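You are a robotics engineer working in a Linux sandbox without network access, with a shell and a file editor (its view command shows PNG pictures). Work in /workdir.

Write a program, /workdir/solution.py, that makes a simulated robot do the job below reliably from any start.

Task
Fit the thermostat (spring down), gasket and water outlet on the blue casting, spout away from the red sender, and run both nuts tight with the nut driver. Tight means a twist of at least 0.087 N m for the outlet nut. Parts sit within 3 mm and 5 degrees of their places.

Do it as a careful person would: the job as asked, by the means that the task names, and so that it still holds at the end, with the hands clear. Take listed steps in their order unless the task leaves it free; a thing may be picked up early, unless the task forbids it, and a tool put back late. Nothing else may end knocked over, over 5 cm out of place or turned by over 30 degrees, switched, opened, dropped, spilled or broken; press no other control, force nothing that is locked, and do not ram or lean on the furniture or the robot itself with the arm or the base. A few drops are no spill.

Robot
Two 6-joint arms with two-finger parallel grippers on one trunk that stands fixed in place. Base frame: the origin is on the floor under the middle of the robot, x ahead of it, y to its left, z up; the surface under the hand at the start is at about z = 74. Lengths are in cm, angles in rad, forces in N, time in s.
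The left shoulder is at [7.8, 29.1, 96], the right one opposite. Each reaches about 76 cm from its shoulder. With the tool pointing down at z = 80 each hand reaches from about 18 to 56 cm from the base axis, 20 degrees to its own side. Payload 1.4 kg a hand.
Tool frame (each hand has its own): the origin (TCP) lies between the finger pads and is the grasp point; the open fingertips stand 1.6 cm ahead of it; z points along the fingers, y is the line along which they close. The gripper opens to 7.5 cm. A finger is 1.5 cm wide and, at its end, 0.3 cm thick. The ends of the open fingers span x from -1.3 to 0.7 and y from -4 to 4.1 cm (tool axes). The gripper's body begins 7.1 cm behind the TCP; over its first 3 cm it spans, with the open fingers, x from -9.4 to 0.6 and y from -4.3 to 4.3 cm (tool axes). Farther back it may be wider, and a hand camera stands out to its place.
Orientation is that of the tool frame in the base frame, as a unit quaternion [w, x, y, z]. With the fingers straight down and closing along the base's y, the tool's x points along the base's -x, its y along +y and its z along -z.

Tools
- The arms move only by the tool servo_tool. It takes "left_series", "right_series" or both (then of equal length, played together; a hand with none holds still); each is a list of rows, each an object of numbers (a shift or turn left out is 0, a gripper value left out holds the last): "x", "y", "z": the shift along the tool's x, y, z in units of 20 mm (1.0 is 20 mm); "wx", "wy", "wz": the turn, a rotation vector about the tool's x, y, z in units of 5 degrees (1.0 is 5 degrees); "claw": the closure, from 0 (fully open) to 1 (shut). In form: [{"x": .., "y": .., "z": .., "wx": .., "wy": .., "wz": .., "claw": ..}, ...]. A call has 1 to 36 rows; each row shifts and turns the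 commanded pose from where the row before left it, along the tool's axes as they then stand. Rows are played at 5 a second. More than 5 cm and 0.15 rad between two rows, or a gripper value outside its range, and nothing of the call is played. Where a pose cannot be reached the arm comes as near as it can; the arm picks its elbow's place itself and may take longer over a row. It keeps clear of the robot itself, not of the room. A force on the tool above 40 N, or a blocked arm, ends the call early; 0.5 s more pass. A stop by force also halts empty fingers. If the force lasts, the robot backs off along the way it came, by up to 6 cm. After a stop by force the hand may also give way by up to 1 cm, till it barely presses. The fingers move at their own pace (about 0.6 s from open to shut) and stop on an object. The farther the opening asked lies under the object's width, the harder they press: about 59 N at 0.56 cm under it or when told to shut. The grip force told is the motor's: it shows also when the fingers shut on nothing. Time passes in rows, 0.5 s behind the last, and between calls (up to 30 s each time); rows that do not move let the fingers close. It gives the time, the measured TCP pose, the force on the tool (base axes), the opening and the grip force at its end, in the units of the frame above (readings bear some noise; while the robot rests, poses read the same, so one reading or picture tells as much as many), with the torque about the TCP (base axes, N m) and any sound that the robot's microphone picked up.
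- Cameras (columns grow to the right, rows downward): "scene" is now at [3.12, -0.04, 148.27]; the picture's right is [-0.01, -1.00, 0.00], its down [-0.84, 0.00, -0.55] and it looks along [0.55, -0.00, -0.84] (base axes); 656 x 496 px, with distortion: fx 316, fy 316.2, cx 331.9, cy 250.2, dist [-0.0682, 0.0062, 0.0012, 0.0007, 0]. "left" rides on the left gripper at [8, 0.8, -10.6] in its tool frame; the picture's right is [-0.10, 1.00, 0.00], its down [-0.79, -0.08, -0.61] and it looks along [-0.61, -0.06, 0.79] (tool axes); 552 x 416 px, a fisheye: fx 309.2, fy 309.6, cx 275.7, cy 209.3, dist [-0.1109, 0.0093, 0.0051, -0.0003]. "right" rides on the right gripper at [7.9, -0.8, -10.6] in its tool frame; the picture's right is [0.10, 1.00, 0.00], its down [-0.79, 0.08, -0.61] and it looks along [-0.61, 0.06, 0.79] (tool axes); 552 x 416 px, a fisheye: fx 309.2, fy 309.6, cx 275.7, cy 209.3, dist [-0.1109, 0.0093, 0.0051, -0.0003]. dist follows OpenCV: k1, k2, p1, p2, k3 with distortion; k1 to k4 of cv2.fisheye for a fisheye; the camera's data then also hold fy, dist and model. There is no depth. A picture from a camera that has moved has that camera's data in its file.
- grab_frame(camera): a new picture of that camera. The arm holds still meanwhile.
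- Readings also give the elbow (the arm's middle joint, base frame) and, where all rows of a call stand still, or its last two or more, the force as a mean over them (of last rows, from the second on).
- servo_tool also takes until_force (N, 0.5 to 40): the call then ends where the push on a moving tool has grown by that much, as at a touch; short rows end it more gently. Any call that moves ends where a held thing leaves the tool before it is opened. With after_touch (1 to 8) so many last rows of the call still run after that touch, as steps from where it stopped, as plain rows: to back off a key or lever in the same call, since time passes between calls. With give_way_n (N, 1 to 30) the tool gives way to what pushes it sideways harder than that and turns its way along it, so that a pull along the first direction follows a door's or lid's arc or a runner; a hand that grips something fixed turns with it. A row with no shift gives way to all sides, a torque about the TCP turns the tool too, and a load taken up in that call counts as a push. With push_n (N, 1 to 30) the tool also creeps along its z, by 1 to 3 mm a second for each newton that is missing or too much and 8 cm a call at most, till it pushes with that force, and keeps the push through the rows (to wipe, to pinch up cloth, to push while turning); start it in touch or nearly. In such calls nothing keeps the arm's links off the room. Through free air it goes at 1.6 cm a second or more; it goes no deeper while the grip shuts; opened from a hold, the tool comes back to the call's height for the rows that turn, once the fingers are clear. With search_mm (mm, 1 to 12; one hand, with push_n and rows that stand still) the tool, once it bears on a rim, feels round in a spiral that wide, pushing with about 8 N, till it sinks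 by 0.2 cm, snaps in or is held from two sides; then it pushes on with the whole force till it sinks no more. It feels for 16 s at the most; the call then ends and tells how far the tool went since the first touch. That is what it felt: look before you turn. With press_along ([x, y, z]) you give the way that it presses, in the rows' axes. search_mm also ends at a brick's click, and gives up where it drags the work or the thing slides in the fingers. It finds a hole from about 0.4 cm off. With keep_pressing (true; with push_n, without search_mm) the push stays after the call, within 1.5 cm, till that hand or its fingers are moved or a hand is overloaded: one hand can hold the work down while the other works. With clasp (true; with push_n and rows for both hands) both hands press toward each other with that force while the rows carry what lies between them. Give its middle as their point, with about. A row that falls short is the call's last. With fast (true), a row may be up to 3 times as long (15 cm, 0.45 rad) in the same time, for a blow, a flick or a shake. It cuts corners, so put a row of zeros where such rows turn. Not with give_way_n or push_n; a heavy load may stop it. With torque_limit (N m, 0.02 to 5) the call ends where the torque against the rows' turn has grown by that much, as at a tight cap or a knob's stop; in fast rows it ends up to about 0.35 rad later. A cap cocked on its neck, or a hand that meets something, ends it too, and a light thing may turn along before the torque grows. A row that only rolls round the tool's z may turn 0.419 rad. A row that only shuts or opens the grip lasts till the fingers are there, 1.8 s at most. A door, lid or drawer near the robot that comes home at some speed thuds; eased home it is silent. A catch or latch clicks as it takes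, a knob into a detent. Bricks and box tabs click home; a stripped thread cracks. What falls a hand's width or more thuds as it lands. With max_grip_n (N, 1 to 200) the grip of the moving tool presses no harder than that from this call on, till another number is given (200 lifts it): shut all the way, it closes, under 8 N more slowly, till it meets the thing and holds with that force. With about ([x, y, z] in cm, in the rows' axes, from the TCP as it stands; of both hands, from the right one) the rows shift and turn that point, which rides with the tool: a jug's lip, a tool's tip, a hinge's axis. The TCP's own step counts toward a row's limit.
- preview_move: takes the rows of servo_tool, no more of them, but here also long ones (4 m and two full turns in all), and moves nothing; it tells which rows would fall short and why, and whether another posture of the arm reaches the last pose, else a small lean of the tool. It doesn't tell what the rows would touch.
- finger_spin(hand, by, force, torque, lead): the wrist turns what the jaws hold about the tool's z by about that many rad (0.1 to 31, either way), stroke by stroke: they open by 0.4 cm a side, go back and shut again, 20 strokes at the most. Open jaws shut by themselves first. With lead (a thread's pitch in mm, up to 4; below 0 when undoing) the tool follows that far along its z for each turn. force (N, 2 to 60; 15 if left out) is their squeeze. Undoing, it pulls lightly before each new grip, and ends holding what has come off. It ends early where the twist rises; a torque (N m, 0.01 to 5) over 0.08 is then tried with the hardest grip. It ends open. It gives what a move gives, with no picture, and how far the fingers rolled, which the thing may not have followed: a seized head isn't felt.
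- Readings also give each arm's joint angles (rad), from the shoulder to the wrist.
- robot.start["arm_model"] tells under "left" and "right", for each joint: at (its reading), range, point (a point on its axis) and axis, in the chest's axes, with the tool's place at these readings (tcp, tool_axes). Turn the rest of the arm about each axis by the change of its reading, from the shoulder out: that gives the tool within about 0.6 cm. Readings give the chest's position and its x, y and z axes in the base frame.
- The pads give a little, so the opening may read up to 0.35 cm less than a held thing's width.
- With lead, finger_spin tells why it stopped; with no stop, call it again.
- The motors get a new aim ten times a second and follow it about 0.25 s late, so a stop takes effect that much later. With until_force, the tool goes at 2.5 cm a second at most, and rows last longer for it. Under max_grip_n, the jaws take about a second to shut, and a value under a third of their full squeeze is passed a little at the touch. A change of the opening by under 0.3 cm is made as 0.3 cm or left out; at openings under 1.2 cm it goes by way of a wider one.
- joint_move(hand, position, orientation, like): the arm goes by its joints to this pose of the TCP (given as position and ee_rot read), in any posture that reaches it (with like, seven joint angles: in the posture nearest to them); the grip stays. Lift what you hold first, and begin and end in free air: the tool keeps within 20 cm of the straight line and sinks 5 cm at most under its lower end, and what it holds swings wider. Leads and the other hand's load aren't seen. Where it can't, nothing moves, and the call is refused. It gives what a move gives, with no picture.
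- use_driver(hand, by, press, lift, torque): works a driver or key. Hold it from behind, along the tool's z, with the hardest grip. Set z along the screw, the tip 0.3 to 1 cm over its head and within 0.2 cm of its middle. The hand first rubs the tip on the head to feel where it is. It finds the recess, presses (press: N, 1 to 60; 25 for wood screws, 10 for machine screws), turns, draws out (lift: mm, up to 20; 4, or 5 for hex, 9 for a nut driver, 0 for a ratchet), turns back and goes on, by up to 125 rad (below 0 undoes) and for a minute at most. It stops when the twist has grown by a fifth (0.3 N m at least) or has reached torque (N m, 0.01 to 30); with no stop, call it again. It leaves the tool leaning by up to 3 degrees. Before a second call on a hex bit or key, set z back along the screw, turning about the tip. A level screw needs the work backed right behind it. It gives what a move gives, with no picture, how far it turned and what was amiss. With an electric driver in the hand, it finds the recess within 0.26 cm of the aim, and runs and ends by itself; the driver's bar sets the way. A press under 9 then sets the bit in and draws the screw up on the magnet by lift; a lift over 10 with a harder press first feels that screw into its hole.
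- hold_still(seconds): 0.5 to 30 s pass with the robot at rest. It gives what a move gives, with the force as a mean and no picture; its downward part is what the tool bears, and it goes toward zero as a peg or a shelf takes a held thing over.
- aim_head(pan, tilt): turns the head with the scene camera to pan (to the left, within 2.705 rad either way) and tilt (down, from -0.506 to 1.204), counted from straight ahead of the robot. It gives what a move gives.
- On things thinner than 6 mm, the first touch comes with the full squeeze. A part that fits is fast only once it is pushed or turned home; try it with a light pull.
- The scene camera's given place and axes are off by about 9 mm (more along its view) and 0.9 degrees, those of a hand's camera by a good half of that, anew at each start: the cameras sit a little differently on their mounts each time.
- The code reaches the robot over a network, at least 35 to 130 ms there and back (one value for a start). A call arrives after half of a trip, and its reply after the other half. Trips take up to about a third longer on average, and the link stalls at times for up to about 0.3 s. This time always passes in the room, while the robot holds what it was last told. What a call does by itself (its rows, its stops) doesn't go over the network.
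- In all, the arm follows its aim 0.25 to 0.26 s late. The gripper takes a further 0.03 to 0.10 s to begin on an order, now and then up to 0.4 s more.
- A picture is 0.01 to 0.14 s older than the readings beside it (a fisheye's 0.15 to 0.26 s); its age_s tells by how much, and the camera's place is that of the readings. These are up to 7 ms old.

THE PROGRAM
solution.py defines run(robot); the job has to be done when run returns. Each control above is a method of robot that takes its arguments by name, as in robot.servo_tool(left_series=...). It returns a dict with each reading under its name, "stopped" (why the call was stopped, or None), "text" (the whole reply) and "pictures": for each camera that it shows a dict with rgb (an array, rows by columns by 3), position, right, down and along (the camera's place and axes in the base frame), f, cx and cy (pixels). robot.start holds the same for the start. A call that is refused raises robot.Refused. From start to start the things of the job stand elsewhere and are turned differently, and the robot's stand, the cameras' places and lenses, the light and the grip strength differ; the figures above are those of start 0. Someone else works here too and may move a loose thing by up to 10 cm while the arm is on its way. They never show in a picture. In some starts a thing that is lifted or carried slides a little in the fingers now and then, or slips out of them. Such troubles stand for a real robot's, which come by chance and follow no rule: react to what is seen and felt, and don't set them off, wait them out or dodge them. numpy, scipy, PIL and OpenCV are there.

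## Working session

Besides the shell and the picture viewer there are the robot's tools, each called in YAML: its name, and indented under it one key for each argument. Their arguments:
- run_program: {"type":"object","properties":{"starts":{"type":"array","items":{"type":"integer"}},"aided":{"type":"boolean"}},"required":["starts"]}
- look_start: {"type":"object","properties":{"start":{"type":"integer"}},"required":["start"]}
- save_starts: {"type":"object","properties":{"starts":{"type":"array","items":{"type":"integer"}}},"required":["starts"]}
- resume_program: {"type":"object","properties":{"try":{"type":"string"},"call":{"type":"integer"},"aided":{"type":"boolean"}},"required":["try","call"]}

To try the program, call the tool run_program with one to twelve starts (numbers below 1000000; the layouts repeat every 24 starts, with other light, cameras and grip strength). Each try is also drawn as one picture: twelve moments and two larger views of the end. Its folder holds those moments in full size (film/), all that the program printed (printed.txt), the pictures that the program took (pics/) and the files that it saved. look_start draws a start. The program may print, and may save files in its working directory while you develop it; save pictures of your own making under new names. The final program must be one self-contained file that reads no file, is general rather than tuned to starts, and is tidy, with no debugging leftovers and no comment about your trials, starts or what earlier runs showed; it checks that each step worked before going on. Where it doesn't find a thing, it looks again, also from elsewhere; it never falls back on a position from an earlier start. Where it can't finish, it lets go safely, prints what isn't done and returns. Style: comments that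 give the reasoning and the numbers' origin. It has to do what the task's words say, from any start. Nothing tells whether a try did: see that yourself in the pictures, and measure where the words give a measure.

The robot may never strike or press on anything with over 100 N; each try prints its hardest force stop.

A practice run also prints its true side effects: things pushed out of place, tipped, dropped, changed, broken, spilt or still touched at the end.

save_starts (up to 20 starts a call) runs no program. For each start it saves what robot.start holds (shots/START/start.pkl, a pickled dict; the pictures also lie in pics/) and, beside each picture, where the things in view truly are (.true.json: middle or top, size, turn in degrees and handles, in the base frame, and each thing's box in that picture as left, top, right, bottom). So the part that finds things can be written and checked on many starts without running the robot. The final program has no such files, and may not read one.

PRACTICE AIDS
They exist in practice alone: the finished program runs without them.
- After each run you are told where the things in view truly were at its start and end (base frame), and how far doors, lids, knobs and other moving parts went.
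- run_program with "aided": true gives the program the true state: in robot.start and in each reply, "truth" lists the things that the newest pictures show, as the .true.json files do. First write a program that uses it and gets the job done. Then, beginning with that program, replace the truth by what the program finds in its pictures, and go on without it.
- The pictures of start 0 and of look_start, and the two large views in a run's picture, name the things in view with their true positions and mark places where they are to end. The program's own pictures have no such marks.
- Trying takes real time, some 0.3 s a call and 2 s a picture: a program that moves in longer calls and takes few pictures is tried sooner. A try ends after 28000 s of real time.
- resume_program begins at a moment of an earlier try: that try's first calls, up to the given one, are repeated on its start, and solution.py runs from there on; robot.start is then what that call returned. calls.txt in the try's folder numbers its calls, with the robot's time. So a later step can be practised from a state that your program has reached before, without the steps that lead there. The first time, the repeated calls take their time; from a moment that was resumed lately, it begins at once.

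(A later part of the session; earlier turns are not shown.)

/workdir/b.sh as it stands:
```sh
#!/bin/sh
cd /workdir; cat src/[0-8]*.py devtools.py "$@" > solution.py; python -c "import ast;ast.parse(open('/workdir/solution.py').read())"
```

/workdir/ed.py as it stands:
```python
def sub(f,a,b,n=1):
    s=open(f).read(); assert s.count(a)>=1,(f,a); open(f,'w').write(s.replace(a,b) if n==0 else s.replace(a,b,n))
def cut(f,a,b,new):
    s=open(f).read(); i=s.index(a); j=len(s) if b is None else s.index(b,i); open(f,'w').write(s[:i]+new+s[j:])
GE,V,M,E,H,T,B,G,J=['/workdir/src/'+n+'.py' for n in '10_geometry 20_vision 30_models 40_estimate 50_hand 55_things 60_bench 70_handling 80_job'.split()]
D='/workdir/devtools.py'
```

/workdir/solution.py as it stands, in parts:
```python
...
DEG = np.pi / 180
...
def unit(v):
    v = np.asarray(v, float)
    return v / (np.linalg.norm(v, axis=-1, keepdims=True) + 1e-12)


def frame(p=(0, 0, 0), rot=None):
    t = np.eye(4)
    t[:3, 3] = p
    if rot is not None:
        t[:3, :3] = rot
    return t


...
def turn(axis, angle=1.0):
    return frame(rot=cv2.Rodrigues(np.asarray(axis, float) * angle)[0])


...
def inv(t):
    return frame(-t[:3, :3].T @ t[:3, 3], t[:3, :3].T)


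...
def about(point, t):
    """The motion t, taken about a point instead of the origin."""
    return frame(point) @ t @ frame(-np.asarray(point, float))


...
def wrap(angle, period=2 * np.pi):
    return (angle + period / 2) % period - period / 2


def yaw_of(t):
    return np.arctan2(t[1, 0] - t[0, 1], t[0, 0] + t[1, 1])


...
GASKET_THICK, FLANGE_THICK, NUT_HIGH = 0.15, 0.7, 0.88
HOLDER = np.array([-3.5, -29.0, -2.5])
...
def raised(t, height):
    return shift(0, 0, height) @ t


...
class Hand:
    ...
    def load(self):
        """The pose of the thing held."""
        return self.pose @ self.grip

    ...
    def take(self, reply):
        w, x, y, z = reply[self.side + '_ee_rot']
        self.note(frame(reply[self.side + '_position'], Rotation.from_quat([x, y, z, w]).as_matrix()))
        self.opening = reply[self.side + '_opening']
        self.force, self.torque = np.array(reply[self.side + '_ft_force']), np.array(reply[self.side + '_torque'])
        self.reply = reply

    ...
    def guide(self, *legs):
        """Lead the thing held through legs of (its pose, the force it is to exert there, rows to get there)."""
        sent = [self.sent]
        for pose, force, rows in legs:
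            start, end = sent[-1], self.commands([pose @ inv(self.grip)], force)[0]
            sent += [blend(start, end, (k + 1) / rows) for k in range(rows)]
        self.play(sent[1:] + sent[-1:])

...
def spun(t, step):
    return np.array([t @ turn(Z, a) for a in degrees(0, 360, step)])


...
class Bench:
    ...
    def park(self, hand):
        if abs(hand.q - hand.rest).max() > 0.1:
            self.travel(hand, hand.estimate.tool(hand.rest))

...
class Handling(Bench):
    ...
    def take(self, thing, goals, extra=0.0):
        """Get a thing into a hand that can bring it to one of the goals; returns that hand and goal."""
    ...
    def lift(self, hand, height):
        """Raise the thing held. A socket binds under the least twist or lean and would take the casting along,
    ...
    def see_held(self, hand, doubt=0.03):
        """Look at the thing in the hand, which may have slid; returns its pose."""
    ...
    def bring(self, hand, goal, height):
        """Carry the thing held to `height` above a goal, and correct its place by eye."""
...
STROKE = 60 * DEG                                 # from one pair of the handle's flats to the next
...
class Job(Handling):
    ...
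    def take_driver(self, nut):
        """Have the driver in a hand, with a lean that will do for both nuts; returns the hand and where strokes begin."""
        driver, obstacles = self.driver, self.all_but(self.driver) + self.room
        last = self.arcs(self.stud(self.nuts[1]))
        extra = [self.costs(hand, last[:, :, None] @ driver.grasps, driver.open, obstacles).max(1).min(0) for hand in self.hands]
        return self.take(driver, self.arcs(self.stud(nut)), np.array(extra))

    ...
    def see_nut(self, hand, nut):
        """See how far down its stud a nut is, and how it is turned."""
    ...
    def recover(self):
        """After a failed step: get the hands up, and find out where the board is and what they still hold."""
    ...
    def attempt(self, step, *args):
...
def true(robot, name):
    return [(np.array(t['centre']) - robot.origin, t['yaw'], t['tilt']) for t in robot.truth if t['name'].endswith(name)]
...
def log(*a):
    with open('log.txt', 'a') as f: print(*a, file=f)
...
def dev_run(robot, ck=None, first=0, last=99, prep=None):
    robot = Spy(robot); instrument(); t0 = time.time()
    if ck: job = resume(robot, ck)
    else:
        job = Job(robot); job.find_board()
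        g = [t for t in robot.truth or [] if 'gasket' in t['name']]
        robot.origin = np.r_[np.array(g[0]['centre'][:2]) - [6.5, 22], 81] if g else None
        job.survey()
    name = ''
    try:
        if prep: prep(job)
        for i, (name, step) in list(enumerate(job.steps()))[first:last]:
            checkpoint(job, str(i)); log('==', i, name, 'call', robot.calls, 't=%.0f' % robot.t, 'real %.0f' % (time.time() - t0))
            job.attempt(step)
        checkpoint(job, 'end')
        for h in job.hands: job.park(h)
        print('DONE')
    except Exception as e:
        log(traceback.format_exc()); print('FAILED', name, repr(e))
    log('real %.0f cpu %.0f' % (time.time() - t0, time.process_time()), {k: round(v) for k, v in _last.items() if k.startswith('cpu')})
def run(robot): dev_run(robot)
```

```bash
cd /workdir; cat > x.py <<'E'


def trial(job, hand, top, tilt, start, end, tag):
    ahead = unit((top @ inv(hand.grip))[:3, 2] * [1, 1, 0]); axes = np.array([ahead, np.cross(Z, ahead), Z])
    def pose(along, up, tilt):
        return frame(along * ahead + up * Z) @ about(top[:3, 3], turn(np.cross(ahead, Z), tilt)) @ top
    def at():
        p = job.see_held(hand, 0.03); return '(%5.2f %5.2f %5.2f|%3.0f)' % (*(axes @ (p - top)[:3, 3]), np.linalg.norm(hand.force))
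    job.bring(hand, pose(start, 0, tilt), 0.8)
    hand.guide((pose(start, 0, tilt), 0 * Z, 5), (pose(start, 0, tilt), -2 * Z, 3)); a = at()
    hand.guide((pose(end, 0, tilt), -2 * Z, 8)); b = at()
    hand.guide((pose(0, -0.4, 0.6 * tilt), -2 * Z, 8)); c = at()
    hand.guide((pose(0, -0.7, 0), -2 * Z, 8), (pose(0, -1.0, 0), -Z, 3)); d = at()
    ok = hand.load[2, 3] < top[2, 3] - 0.45 and np.hypot(*(hand.load - top)[:2, 3]) < 0.45
    log('TRIAL', tag, 't%3.0f s%5.2f e%5.2f' % (tilt / DEG, start, end), 'lean %.0f' % (np.arccos(-(top @ inv(hand.grip))[2, 2]) / DEG), a, b, c, d, 'OK' if ok else 'no')
    job.lift(hand, 2.5)


def run(robot):
    job = dev_run(robot, last=5)
    if not all(n.fitted for n in job.nuts): return
    rng = np.random.default_rng(int(job.robot.t * 10))
    P = [(15, -.4, .4), (9, -.4, .4), (21, -.4, .4), (15, -.4, .15), (15, -.4, .7)]
    for k, nut in enumerate(job.nuts):
        for i in rng.permutation(5):
            def one():
                hand, start = job.take_driver(nut); job.see_nut(hand, nut, start)
                err = rng.choice([0, -15, 15]); behind = (yaw_of(start) - yaw_of(nut.pose) + err * DEG) % STROKE
                top = frame(nut.pose[:3, 3] + NUT_HIGH / 2 * Z) @ turn(Z, yaw_of(start) - behind)
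                ty = true(job.robot, 'driver')[0][1] + 90 - yaw_of(hand.load) / DEG
                tn = min(true(job.robot, 'outlet nut'), key=lambda c: np.linalg.norm(c[0] - nut.pose[:3, 3]))[1] + 90
                trial(job, hand, top, P[i][0] * DEG, *P[i][1:], 'nut%d yaw%4.0f' % (k, wrap(yaw_of(top) / DEG + ty - tn, 60)))
            try: one()
            except Failed: job.recover()
    for q in [(15, .3, 0), (15, 0, -.2), (-15, -.5, .5), (-10, -.4, .4), (15, .3, .25), (-15, -.5, .2)]:
        try:
            tops = spun(frame(HOLDER), 10); hand, top = job.take(job.driver, np.stack([tops, raised(tops, -3)], 1))
            trial(job, hand, top, q[0] * DEG, *q[1:], 'hole        ')
        except Failed: job.recover()
    job.attempt(job.return_driver); print('back')
E
python - <<'E'
from ed import *
sub(D,"k.startswith('cpu')})","k.startswith('cpu')})\n    return job")
sub(D,"        for h in job.hands: job.park(h)\n","        for h in job.hands * (last > 8): job.park(h)\n")
E
./b.sh x.py; python -m pyflakes solution.py 2>/dev/null | head
```

```text
(no output)
```

run_program:
  starts: [28,33,44,45,24,27,25,43,30,31,32,34]
  aided: true

```text
start 28: the program crashed; ended at 650 s after 313 calls; force stops 0; side effects: th driver is still touched; picture: runs/031_start28/film.png
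truly, at the start (base frame, cm): brass wax thermostat middle [40.5, 35.3, 75.9], turned 43.0 degrees; outlet gasket middle [61.0, 34.0, 76.4], turned -90.0 degrees; water outlet middle [56.5, -6.5, 79.2], turned -19.0 degrees; outlet nut middle [45.6, 16.8, 75.9], turned -9.0 degrees; outlet nut middle [43.5, 25.6, 74.5], turned 90.0 degrees; stubby nut driver middle [51.0, -17.0, 80.4], turned -90.0 degrees; water jacket casting middle [53.7, 13.0, 79.0], turned -90.0 degrees; thermostat parts board middle [59.5, 12.0, 76.2], turned -90.0 degrees
truly, at the end (base frame, cm): outlet gasket middle [54.5, 12.0, 81.1], turned -91.0 degrees; water outlet middle [55.9, 12.0, 84.9], turned -91.0 degrees; outlet nut middle [54.5, 7.4, 82.9], turned 0.0 degrees; outlet nut middle [54.5, 16.6, 82.9], turned -46.0 degrees; stubby nut driver middle [53.4, 17.1, 90.8], turned -49.0 degrees; water jacket casting middle [53.7, 13.0, 79.0], turned -90.0 degrees; thermostat parts board middle [59.5, 12.0, 76.2], turned -90.0 degrees; thermostat leaflet middle [86.0, 12.0, 87.3], turned -90.0 degrees
Trying again, since the left arm was stopped: stopped in row 4 (left hand): the held thing left the tool; the commanded pose is now the measured one.
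DONE
Trying again, since the nut driver can't be laid down.
Trying again, since the nut driver can't be laid down.
Trying again, since the nut driver can't be laid down.
Trying again, since the nut driver can't be laid down.
Trying again, since the nut driver can't be laid down.
Trying again, since the nut driver can't be laid down.
Traceback (most recent call last):
  File "solution.py", line 2023, in run
    job.attempt(job.return_driver); print('back')
    ~~~~~~~~~~~^^^^^^^^^^^^^^^^^^^
  File "solution.py", line 1824, in attempt
    return step(*args)
  File "solution.py", line 1791, in return_driver
    hand, top = self.take(self.driver, np.stack([tops, raised(tops, -3)], 1))
                ~~~~~~~~~^^^^^^^^^^^^^^^^^^^^^^^^^^^^^^^^^^^^^^^^^^^^^^^^^^^^
  File "solution.py", line 1438, in take
    self.put_aside(hand)
    ~~~~~~~~~~~~~~^^^^^^
  File "solution.py", line 1571, in put_aside
    raise Failed(f'the {hand.held.name} can\'t be laid down')
<run_path>.Failed: the nut driver can't be laid down

start 33: the program ran to its end; ended at 1248 s after 572 calls; force stops 0; side effects: none; picture: runs/031_start33/film.png
truly, at the start (base frame, cm): brass wax thermostat middle [38.1, 8.2, 75.8], turned -93.0 degrees; outlet gasket middle [56.0, 24.0, 76.4], turned -90.0 degrees; water outlet middle [57.7, -15.4, 79.2], turned 66.0 degrees; outlet nut middle [39.0, -16.4, 74.5], turned 95.0 degrees; outlet nut middle [35.6, -11.1, 74.4], turned -144.0 degrees; stubby nut driver middle [46.0, -27.0, 80.4], turned -90.0 degrees; water jacket casting middle [48.7, 3.0, 79.0], turned -90.0 degrees; thermostat parts board middle [54.5, 2.0, 76.2], turned -90.0 degrees
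truly, at the end (base frame, cm): outlet gasket middle [49.6, 2.1, 81.1], turned -90.0 degrees; water outlet middle [51.0, 2.1, 84.9], turned -90.0 degrees; outlet nut middle [49.6, -2.5, 82.9], turned -120.0 degrees; outlet nut middle [49.6, 6.7, 82.9], turned -129.0 degrees; stubby nut driver middle [46.0, -27.0, 80.4], turned -87.0 degrees; water jacket casting middle [48.7, 3.1, 79.0], turned -90.0 degrees; thermostat parts board middle [54.5, 2.0, 76.2], turned -90.0 degrees
Trying again, since the left arm was stopped: stopped in row 6 (left hand): the held thing left the tool; the commanded pose is now the measured one.
Trying again, since the left arm was stopped: stopped in row 5 (left hand): the held thing left the tool; the commanded pose is now the measured one.
DONE
back

start 44: the program ran to its end; ended at 1338 s after 553 calls; force stops 0; side effects: none; picture: runs/031_start44/film.png
truly, at the start (base frame, cm): brass wax thermostat middle [36.6, 10.5, 75.8], turned 115.0 degrees; outlet gasket middle [56.0, 19.0, 76.4], turned -90.0 degrees; water outlet middle [53.6, -19.7, 79.2], turned 73.0 degrees; outlet nut middle [44.7, -14.3, 75.9], turned -132.0 degrees; outlet nut middle [39.0, -1.2, 74.5], turned 91.0 degrees; stubby nut driver middle [46.0, -32.0, 80.4], turned -90.0 degrees; water jacket casting middle [48.6, -2.0, 79.0], turned -90.0 degrees; thermostat parts board middle [54.5, -3.0, 76.2], turned -90.0 degrees
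truly, at the end (base frame, cm): outlet gasket middle [49.4, -3.0, 81.1], turned -90.0 degrees; water outlet middle [50.8, -3.0, 84.9], turned -89.0 degrees; outlet nut middle [49.5, -7.6, 82.9], turned -138.0 degrees; outlet nut middle [49.5, 1.6, 82.9], turned 53.0 degrees; stubby nut driver middle [46.0, -32.1, 80.4], turned -91.0 degrees; water jacket casting middle [48.7, -2.0, 79.0], turned -90.0 degrees; thermostat parts board middle [54.5, -3.0, 76.2], turned -90.0 degrees
Trying again, since the left arm was stopped: stopped in row 2 (left hand): the held thing left the tool; the commanded pose is now the measured one.
Trying again, since the left arm was stopped: stopped in row 1 (left hand): the held thing left the tool; the commanded pose is now the measured one.
Trying again, since the left arm was stopped: stopped in row 2 (left hand): the held thing left the tool; the commanded pose is now the measured one.
Trying again, since the left arm was stopped: stopped in row 1 (left hand): the held thing left the tool; the commanded pose is now the measured one.
DONE
Trying again, since the nut driver has slid in the fingers.
back

start 45: the program ran to its end; ended at 1056 s after 497 calls; force stops 0; side effects: none; picture: runs/031_start45/film.png
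truly, at the start (base frame, cm): brass wax thermostat middle [35.1, 2.9, 75.8], turned 165.0 degrees; outlet gasket middle [56.0, 24.0, 76.4], turned -90.0 degrees; water outlet middle [61.1, -14.3, 79.2], turned -105.0 degrees; outlet nut middle [36.0, 10.2, 74.4], turned -161.0 degrees; outlet nut middle [39.0, 12.8, 74.5], turned 90.0 degrees; water jacket casting middle [48.7, 3.0, 79.0], turned -90.0 degrees; stubby nut driver middle [46.0, -27.0, 80.4], turned -90.0 degrees; thermostat parts board middle [54.5, 2.0, 76.2], turned -90.0 degrees
truly, at the end (base frame, cm): outlet gasket middle [49.6, 2.1, 81.1], turned -90.0 degrees; water outlet middle [50.9, 2.0, 84.9], turned -90.0 degrees; outlet nut middle [49.6, 6.7, 82.9], turned 167.0 degrees; outlet nut middle [49.6, -2.5, 82.9], turned 117.0 degrees; stubby nut driver middle [46.1, -27.0, 80.4], turned -82.0 degrees; water jacket casting middle [48.7, 3.0, 79.0], turned -90.0 degrees; thermostat parts board middle [54.5, 2.0, 76.2], turned -90.0 degrees; thermostat leaflet middle [81.0, 2.0, 87.3], turned -90.0 degrees
DONE
back

start 24: the program ran to its end; ended at 209 s after 110 calls; force stops 0; side effects: th gasket is still touched; picture: runs/031_start24/film.png
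truly, at the start (base frame, cm): brass wax thermostat middle [42.0, 14.5, 75.8], turned -161.0 degrees; outlet gasket middle [61.0, 34.0, 76.4], turned -90.0 degrees; water outlet middle [61.4, -8.0, 79.2], turned -90.0 degrees; outlet nut middle [42.5, -4.1, 74.4], turned -63.0 degrees; outlet nut middle [46.8, -15.0, 75.9], turned 66.0 degrees; water jacket casting middle [53.7, 13.0, 79.0], turned -90.0 degrees; thermostat parts board middle [59.5, 12.0, 76.2], turned -90.0 degrees; stubby nut driver middle [51.0, -17.0, 80.4], turned -90.0 degrees
truly, at the end (base frame, cm): brass wax thermostat middle [54.6, 12.0, 80.1], turned -159.0 degrees; outlet gasket middle [51.2, 12.8, 85.7], turned -69.0 degrees; water outlet middle [61.4, -8.0, 79.2], turned -90.0 degrees; outlet nut middle [42.5, -4.1, 74.4], turned -63.0 degrees; outlet nut middle [46.8, -15.0, 75.9], turned 66.0 degrees; water jacket casting middle [53.7, 13.0, 79.0], turned -90.0 degrees; thermostat parts board middle [59.5, 12.0, 76.2], turned -90.0 degrees; stubby nut driver middle [51.0, -17.0, 80.4], turned -90.0 degrees; thermostat leaflet middle [86.0, 12.0, 87.3], turned -90.0 degrees
Trying again, since the left arm was stopped: stopped in row 8 (left hand): the held thing left the tool; the commanded pose is now the measured one.
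Trying again, since the gasket can't be reached as it lies.
Trying again, since the gasket can't be laid down.
Trying again, since the gasket can't be laid down.
Trying again, since the gasket can't be laid down.
Trying again, since the gasket can't be laid down.
FAILED the gasket Failed("the gasket can't be laid down")

start 27: the program ran to its end; ended at 1108 s after 552 calls; force stops 0; side effects: none; picture: runs/031_start27/film.png
truly, at the start (base frame, cm): brass wax thermostat middle [38.2, 24.3, 75.8], turned 94.0 degrees; outlet gasket middle [56.0, 24.0, 76.4], turned -90.0 degrees; water outlet middle [56.6, -20.7, 79.2], turned 71.0 degrees; outlet nut middle [37.7, 8.0, 74.4], turned -149.0 degrees; outlet nut middle [38.2, 5.3, 74.4], turned -157.0 degrees; water jacket casting middle [48.7, 3.0, 79.0], turned -90.0 degrees; stubby nut driver middle [46.0, -27.0, 80.4], turned -90.0 degrees; thermostat parts board middle [54.5, 2.0, 76.2], turned -90.0 degrees
truly, at the end (base frame, cm): outlet gasket middle [49.5, 2.1, 81.1], turned -90.0 degrees; water outlet middle [50.9, 2.1, 84.9], turned -90.0 degrees; outlet nut middle [49.6, 6.7, 82.9], turned 140.0 degrees; outlet nut middle [49.6, -2.5, 82.9], turned 98.0 degrees; stubby nut driver middle [46.1, -27.0, 80.4], turned -50.0 degrees; water jacket casting middle [48.7, 3.1, 79.0], turned -90.0 degrees; thermostat parts board middle [54.5, 2.0, 76.2], turned -90.0 degrees
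DONE
Trying again, since a pose is out of the right arm's reach.
Trying again, since the nut driver can't be reached as it lies.
back

start 25: the program ran to its end; ended at 413 s after 172 calls; force stops 0; side effects: none; picture: runs/031_start25/film.png
truly, at the start (base frame, cm): brass wax thermostat middle [35.1, -0.3, 75.9], turned -2.0 degrees; outlet gasket middle [56.0, 24.0, 76.4], turned -90.0 degrees; water outlet middle [62.8, 5.7, 79.2], turned -14.0 degrees; outlet nut middle [37.5, -21.1, 74.4], turned -41.0 degrees; outlet nut middle [40.3, -24.9, 75.9], turned -156.0 degrees; stubby nut driver middle [46.0, -27.0, 80.4], turned -90.0 degrees; water jacket casting middle [48.7, 3.0, 79.0], turned -90.0 degrees; thermostat parts board middle [54.5, 2.0, 76.2], turned -90.0 degrees
truly, at the end (base frame, cm): brass wax thermostat middle [49.8, 2.1, 80.1], turned -135.0 degrees; outlet gasket middle [51.8, 1.4, 81.4], turned -84.0 degrees; water outlet middle [63.0, 5.8, 79.2], turned -14.0 degrees; outlet nut middle [37.5, -21.1, 74.4], turned -41.0 degrees; outlet nut middle [40.4, -24.8, 75.9], turned -156.0 degrees; water jacket casting middle [48.9, 3.1, 79.0], turned -90.0 degrees; thermostat parts board middle [54.7, 2.1, 76.2], turned -90.0 degrees; stubby nut driver middle [46.1, -26.9, 80.4], turned -90.0 degrees; thermostat leaflet middle [81.0, 2.0, 87.3], turned -90.0 degrees
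Trying again, since the left arm was stopped: stopped in row 10 (left hand): the held thing left the tool; the commanded pose is now the measured one.
Trying again, since the gasket can't be reached as it lies.
Trying again, since the right arm was stopped: stopped in row 7 (right hand): the held thing left the tool; the commanded pose is now the measured one.
Trying again, since the gasket can't be reached as it lies.
Trying again, since the gasket can't be reached as it lies.
Trying again, since the gasket can't be reached as it lies.
FAILED the gasket Failed("the gasket can't be reached as it lies")

start 43: the program crashed; ended at 730 s after 387 calls; force stops 0; side effects: th driver is still touched; picture: runs/031_start43/film.png
truly, at the start (base frame, cm): brass wax thermostat middle [35.1, 11.0, 75.8], turned 113.0 degrees; outlet gasket middle [56.0, 29.0, 76.4], turned -90.0 degrees; water outlet middle [56.5, -15.7, 79.2], turned 40.0 degrees; outlet nut middle [38.4, 22.6, 74.4], turned -70.0 degrees; outlet nut middle [46.2, -16.5, 75.9], turned -25.0 degrees; stubby nut driver middle [46.0, -22.0, 80.4], turned -90.0 degrees; water jacket casting middle [48.7, 8.0, 79.0], turned -90.0 degrees; thermostat parts board middle [54.5, 7.0, 76.2], turned -90.0 degrees
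truly, at the end (base frame, cm): outlet gasket middle [49.5, 7.0, 81.1], turned -90.0 degrees; water outlet middle [50.8, 7.1, 84.9], turned -90.0 degrees; outlet nut middle [49.5, 11.6, 82.9], turned -131.0 degrees; outlet nut middle [49.5, 2.4, 82.9], turned 51.0 degrees; stubby nut driver middle [47.6, -22.0, 90.0], turned -116.0 degrees; water jacket casting middle [48.6, 8.0, 79.0], turned -90.0 degrees; thermostat parts board middle [54.5, 7.0, 76.2], turned -90.0 degrees
DONE
Trying again, since a pose is out of the right arm's reach.
Trying again, since a pose is out of the right arm's reach.
Trying again, since a pose is out of the right arm's reach.
Trying again, since a pose is out of the right arm's reach.
Trying again, since a pose is out of the right arm's reach.
Trying again, since a pose is out of the right arm's reach.
Traceback (most recent call last):
  File "solution.py", line 2023, in run
    job.attempt(job.return_driver); print('back')
    ~~~~~~~~~~~^^^^^^^^^^^^^^^^^^^
  File "solution.py", line 1824, in attempt
    return step(*args)
  File "solution.py", line 1792, in return_driver
    if not any(self.hook_in(hand, top, 15 * DEG, aim + 0.3, aim) for aim in (0, -0.25, 0.25, 0)):
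           ~~~^^^^^^^^^^^^^^^^^^^^^^^^^^^^^^^^^^^^^^^^^^^^^^^^^^^^^^^^^^^^^^^^^^^^^^^^^^^^^^^^^^
  File "solution.py", line 1792, in <genexpr>
    if not any(self.hook_in(hand, top, 15 * DEG, aim + 0.3, aim) for aim in (0, -0.25, 0.25, 0)):
               ~~~~~~~~~~~~^^^^^^^^^^^^^^^^^^^^^^^^^^^^^^^^^^^^^
  File "solution.py", line 1907, in g
    t0 = time.process_time(); r = f(self, *a, **k); _last['cpu_' + name] = _last.get('cpu_' + name, 0) + time.process_time() - t0
                                  ~^^^^^^^^^^^^^^^
  File "solution.py", line 1693, in hook_in
    self.bring(hand, pose(start, 0, tilt), 0.8)
    ~~~~~~~~~~^^^^^^^^^^^^^^^^^^^^^^^^^^^^^^^^^
  File "solution.py", line 1537, in bring
    self.go(hand, raised(goal, height + 2) @ inv(hand.grip))
    ~~~~~~~^^^^^^^^^^^^^^^^^^^^^^^^^^^^^^^^^^^^^^^^^^^^^^^^^
  File "solution.py", line 1327, in go
    self.travel(hand, target, opening)
    ~~~~~~~~~~~^^^^^^^^^^^^^^^^^^^^^^^
  File "solution.py", line 1907, in g
    t0 = time.process_time(); r = f(self, *a, **k); _last['cpu_' + name] = _last.get('cpu_' + name, 0) + time.process_time() - t0
                                  ~^^^^^^^^^^^^^^^
  File "solution.py", line 1307, in travel
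    raise Failed(f'a pose is out of the {hand.side} arm\'s reach')
<run_path>.Failed: a pose is out of the right arm's reach

start 30: the program ran to its end; ended at 854 s after 464 calls; force stops 0; side effects: none; picture: runs/031_start30/film.png
truly, at the start (base frame, cm): brass wax thermostat middle [44.2, 27.1, 77.3], turned 158.0 degrees; outlet gasket middle [56.0, 24.0, 76.4], turned -90.0 degrees; water outlet middle [60.3, -18.6, 79.2], turned -134.0 degrees; outlet nut middle [41.9, -22.1, 75.9], turned -3.0 degrees; outlet nut middle [40.0, 6.3, 75.9], turned 93.0 degrees; stubby nut driver middle [46.0, -27.0, 80.4], turned -90.0 degrees; water jacket casting middle [48.7, 3.0, 79.0], turned -90.0 degrees; thermostat parts board middle [54.5, 2.0, 76.2], turned -90.0 degrees
truly, at the end (base frame, cm): brass wax thermostat middle [49.5, 2.0, 80.1], turned 132.0 degrees; outlet gasket middle [49.4, 2.0, 81.1], turned -90.0 degrees; water outlet middle [50.7, 2.0, 84.9], turned -90.0 degrees; outlet nut middle [49.5, 6.6, 82.9], turned 3.0 degrees; outlet nut middle [49.5, -2.6, 82.9], turned 57.0 degrees; stubby nut driver middle [46.0, -27.1, 80.4], turned -77.0 degrees; water jacket casting middle [48.6, 3.0, 79.0], turned -90.0 degrees; thermostat parts board middle [54.5, 2.0, 76.2], turned -90.0 degrees
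Trying again, since the left arm was stopped: stopped in row 6 (left hand): the held thing left the tool; the commanded pose is now the measured one.
DONE
back

start 31: the program ran to its end; ended at 1074 s after 547 calls; force stops 0; side effects: none; picture: runs/031_start31/film.png
truly, at the start (base frame, cm): brass wax thermostat middle [45.9, 21.0, 77.3], turned -142.0 degrees; outlet gasket middle [56.0, 14.0, 76.4], turned -90.0 degrees; water outlet middle [60.8, -28.5, 79.2], turned -46.0 degrees; outlet nut middle [36.6, -1.5, 74.4], turned 73.0 degrees; outlet nut middle [39.8, -18.2, 75.9], turned 36.0 degrees; water jacket casting middle [48.6, -7.0, 79.0], turned -90.0 degrees; stubby nut driver middle [46.0, -37.0, 80.4], turned -90.0 degrees; thermostat parts board middle [54.5, -8.0, 76.2], turned -90.0 degrees
truly, at the end (base frame, cm): brass wax thermostat middle [49.6, -8.1, 80.1], turned -168.0 degrees; outlet gasket middle [49.6, -8.0, 81.1], turned -90.0 degrees; water outlet middle [50.9, -8.1, 84.9], turned -90.0 degrees; outlet nut middle [49.5, -3.4, 82.9], turned 45.0 degrees; outlet nut middle [49.5, -12.6, 82.9], turned 32.0 degrees; stubby nut driver middle [46.0, -37.1, 80.4], turned -101.0 degrees; water jacket casting middle [48.7, -7.0, 79.0], turned -90.0 degrees; thermostat parts board middle [54.5, -8.0, 76.2], turned -90.0 degrees
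DONE
Trying again, since the nut driver has slid in the fingers.
Trying again, since the nut driver does not go into its holder.
Trying again, since the nut driver does not go into its holder.
back

start 32: the program crashed; ended at 737 s after 366 calls; force stops 0; side effects: th driver is still touched; picture: runs/031_start32/film.png
truly, at the start (base frame, cm): brass wax thermostat middle [36.3, 25.8, 75.8], turned -45.0 degrees; outlet gasket middle [56.0, 29.0, 76.4], turned -90.0 degrees; water outlet middle [60.5, -11.4, 79.2], turned 87.0 degrees; outlet nut middle [42.3, -16.6, 75.9], turned -29.0 degrees; outlet nut middle [35.6, 15.7, 74.4], turned 137.0 degrees; water jacket casting middle [48.7, 8.0, 79.0], turned -90.0 degrees; stubby nut driver middle [46.0, -22.0, 80.4], turned -90.0 degrees; thermostat parts board middle [54.5, 7.0, 76.2], turned -90.0 degrees
truly, at the end (base frame, cm): outlet gasket middle [49.5, 6.9, 81.1], turned -90.0 degrees; water outlet middle [50.7, 6.9, 84.9], turned -90.0 degrees; outlet nut middle [49.5, 2.3, 82.9], turned 81.0 degrees; outlet nut middle [49.5, 11.5, 82.9], turned 115.0 degrees; stubby nut driver middle [50.1, 2.2, 91.7], turned -43.0 degrees; water jacket casting middle [48.6, 7.9, 79.0], turned -90.0 degrees; thermostat parts board middle [54.5, 7.0, 76.2], turned -90.0 degrees; thermostat leaflet middle [81.0, 7.0, 87.3], turned -90.0 degrees
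DONE
Trying again, since the nut driver can't be laid down.
Trying again, since the nut driver can't be laid down.
Trying again, since the nut driver can't be laid down.
Trying again, since the nut driver can't be laid down.
Trying again, since the nut driver can't be laid down.
Trying again, since the nut driver can't be laid down.
Traceback (most recent call last):
  File "solution.py", line 2023, in run
    job.attempt(job.return_driver); print('back')
    ~~~~~~~~~~~^^^^^^^^^^^^^^^^^^^
  File "solution.py", line 1824, in attempt
    return step(*args)
  File "solution.py", line 1791, in return_driver
    hand, top = self.take(self.driver, np.stack([tops, raised(tops, -3)], 1))
                ~~~~~~~~~^^^^^^^^^^^^^^^^^^^^^^^^^^^^^^^^^^^^^^^^^^^^^^^^^^^^
  File "solution.py", line 1438, in take
    self.put_aside(hand)
    ~~~~~~~~~~~~~~^^^^^^
  File "solution.py", line 1571, in put_aside
    raise Failed(f'the {hand.held.name} can\'t be laid down')
<run_path>.Failed: the nut driver can't be laid down

start 34: the program ran to its end; ended at 715 s after 387 calls; force stops 0; side effects: none; picture: runs/031_start34/film.png
truly, at the start (base frame, cm): brass wax thermostat middle [45.0, 31.4, 77.3], turned 119.0 degrees; outlet gasket middle [56.0, 29.0, 76.4], turned -90.0 degrees; water outlet middle [58.2, -11.4, 79.2], turned -118.0 degrees; outlet nut middle [35.8, -9.9, 74.4], turned -171.0 degrees; outlet nut middle [41.2, -5.0, 75.9], turned -2.0 degrees; water jacket casting middle [48.7, 8.0, 79.0], turned -90.0 degrees; stubby nut driver middle [46.0, -22.0, 80.4], turned -90.0 degrees; thermostat parts board middle [54.5, 7.0, 76.2], turned -90.0 degrees
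truly, at the end (base frame, cm): outlet gasket middle [49.6, 7.1, 81.1], turned -90.0 degrees; water outlet middle [50.9, 7.1, 84.9], turned -90.0 degrees; outlet nut middle [49.6, 11.6, 82.9], turned -180.0 degrees; outlet nut middle [49.6, 2.4, 82.9], turned -61.0 degrees; stubby nut driver middle [46.1, -22.0, 80.4], turned -82.0 degrees; water jacket casting middle [48.7, 8.0, 79.0], turned -90.0 degrees; thermostat parts board middle [54.5, 7.0, 76.2], turned -90.0 degrees; thermostat leaflet middle [81.0, 5.3, 87.3], turned -89.0 degrees
DONE
back
```

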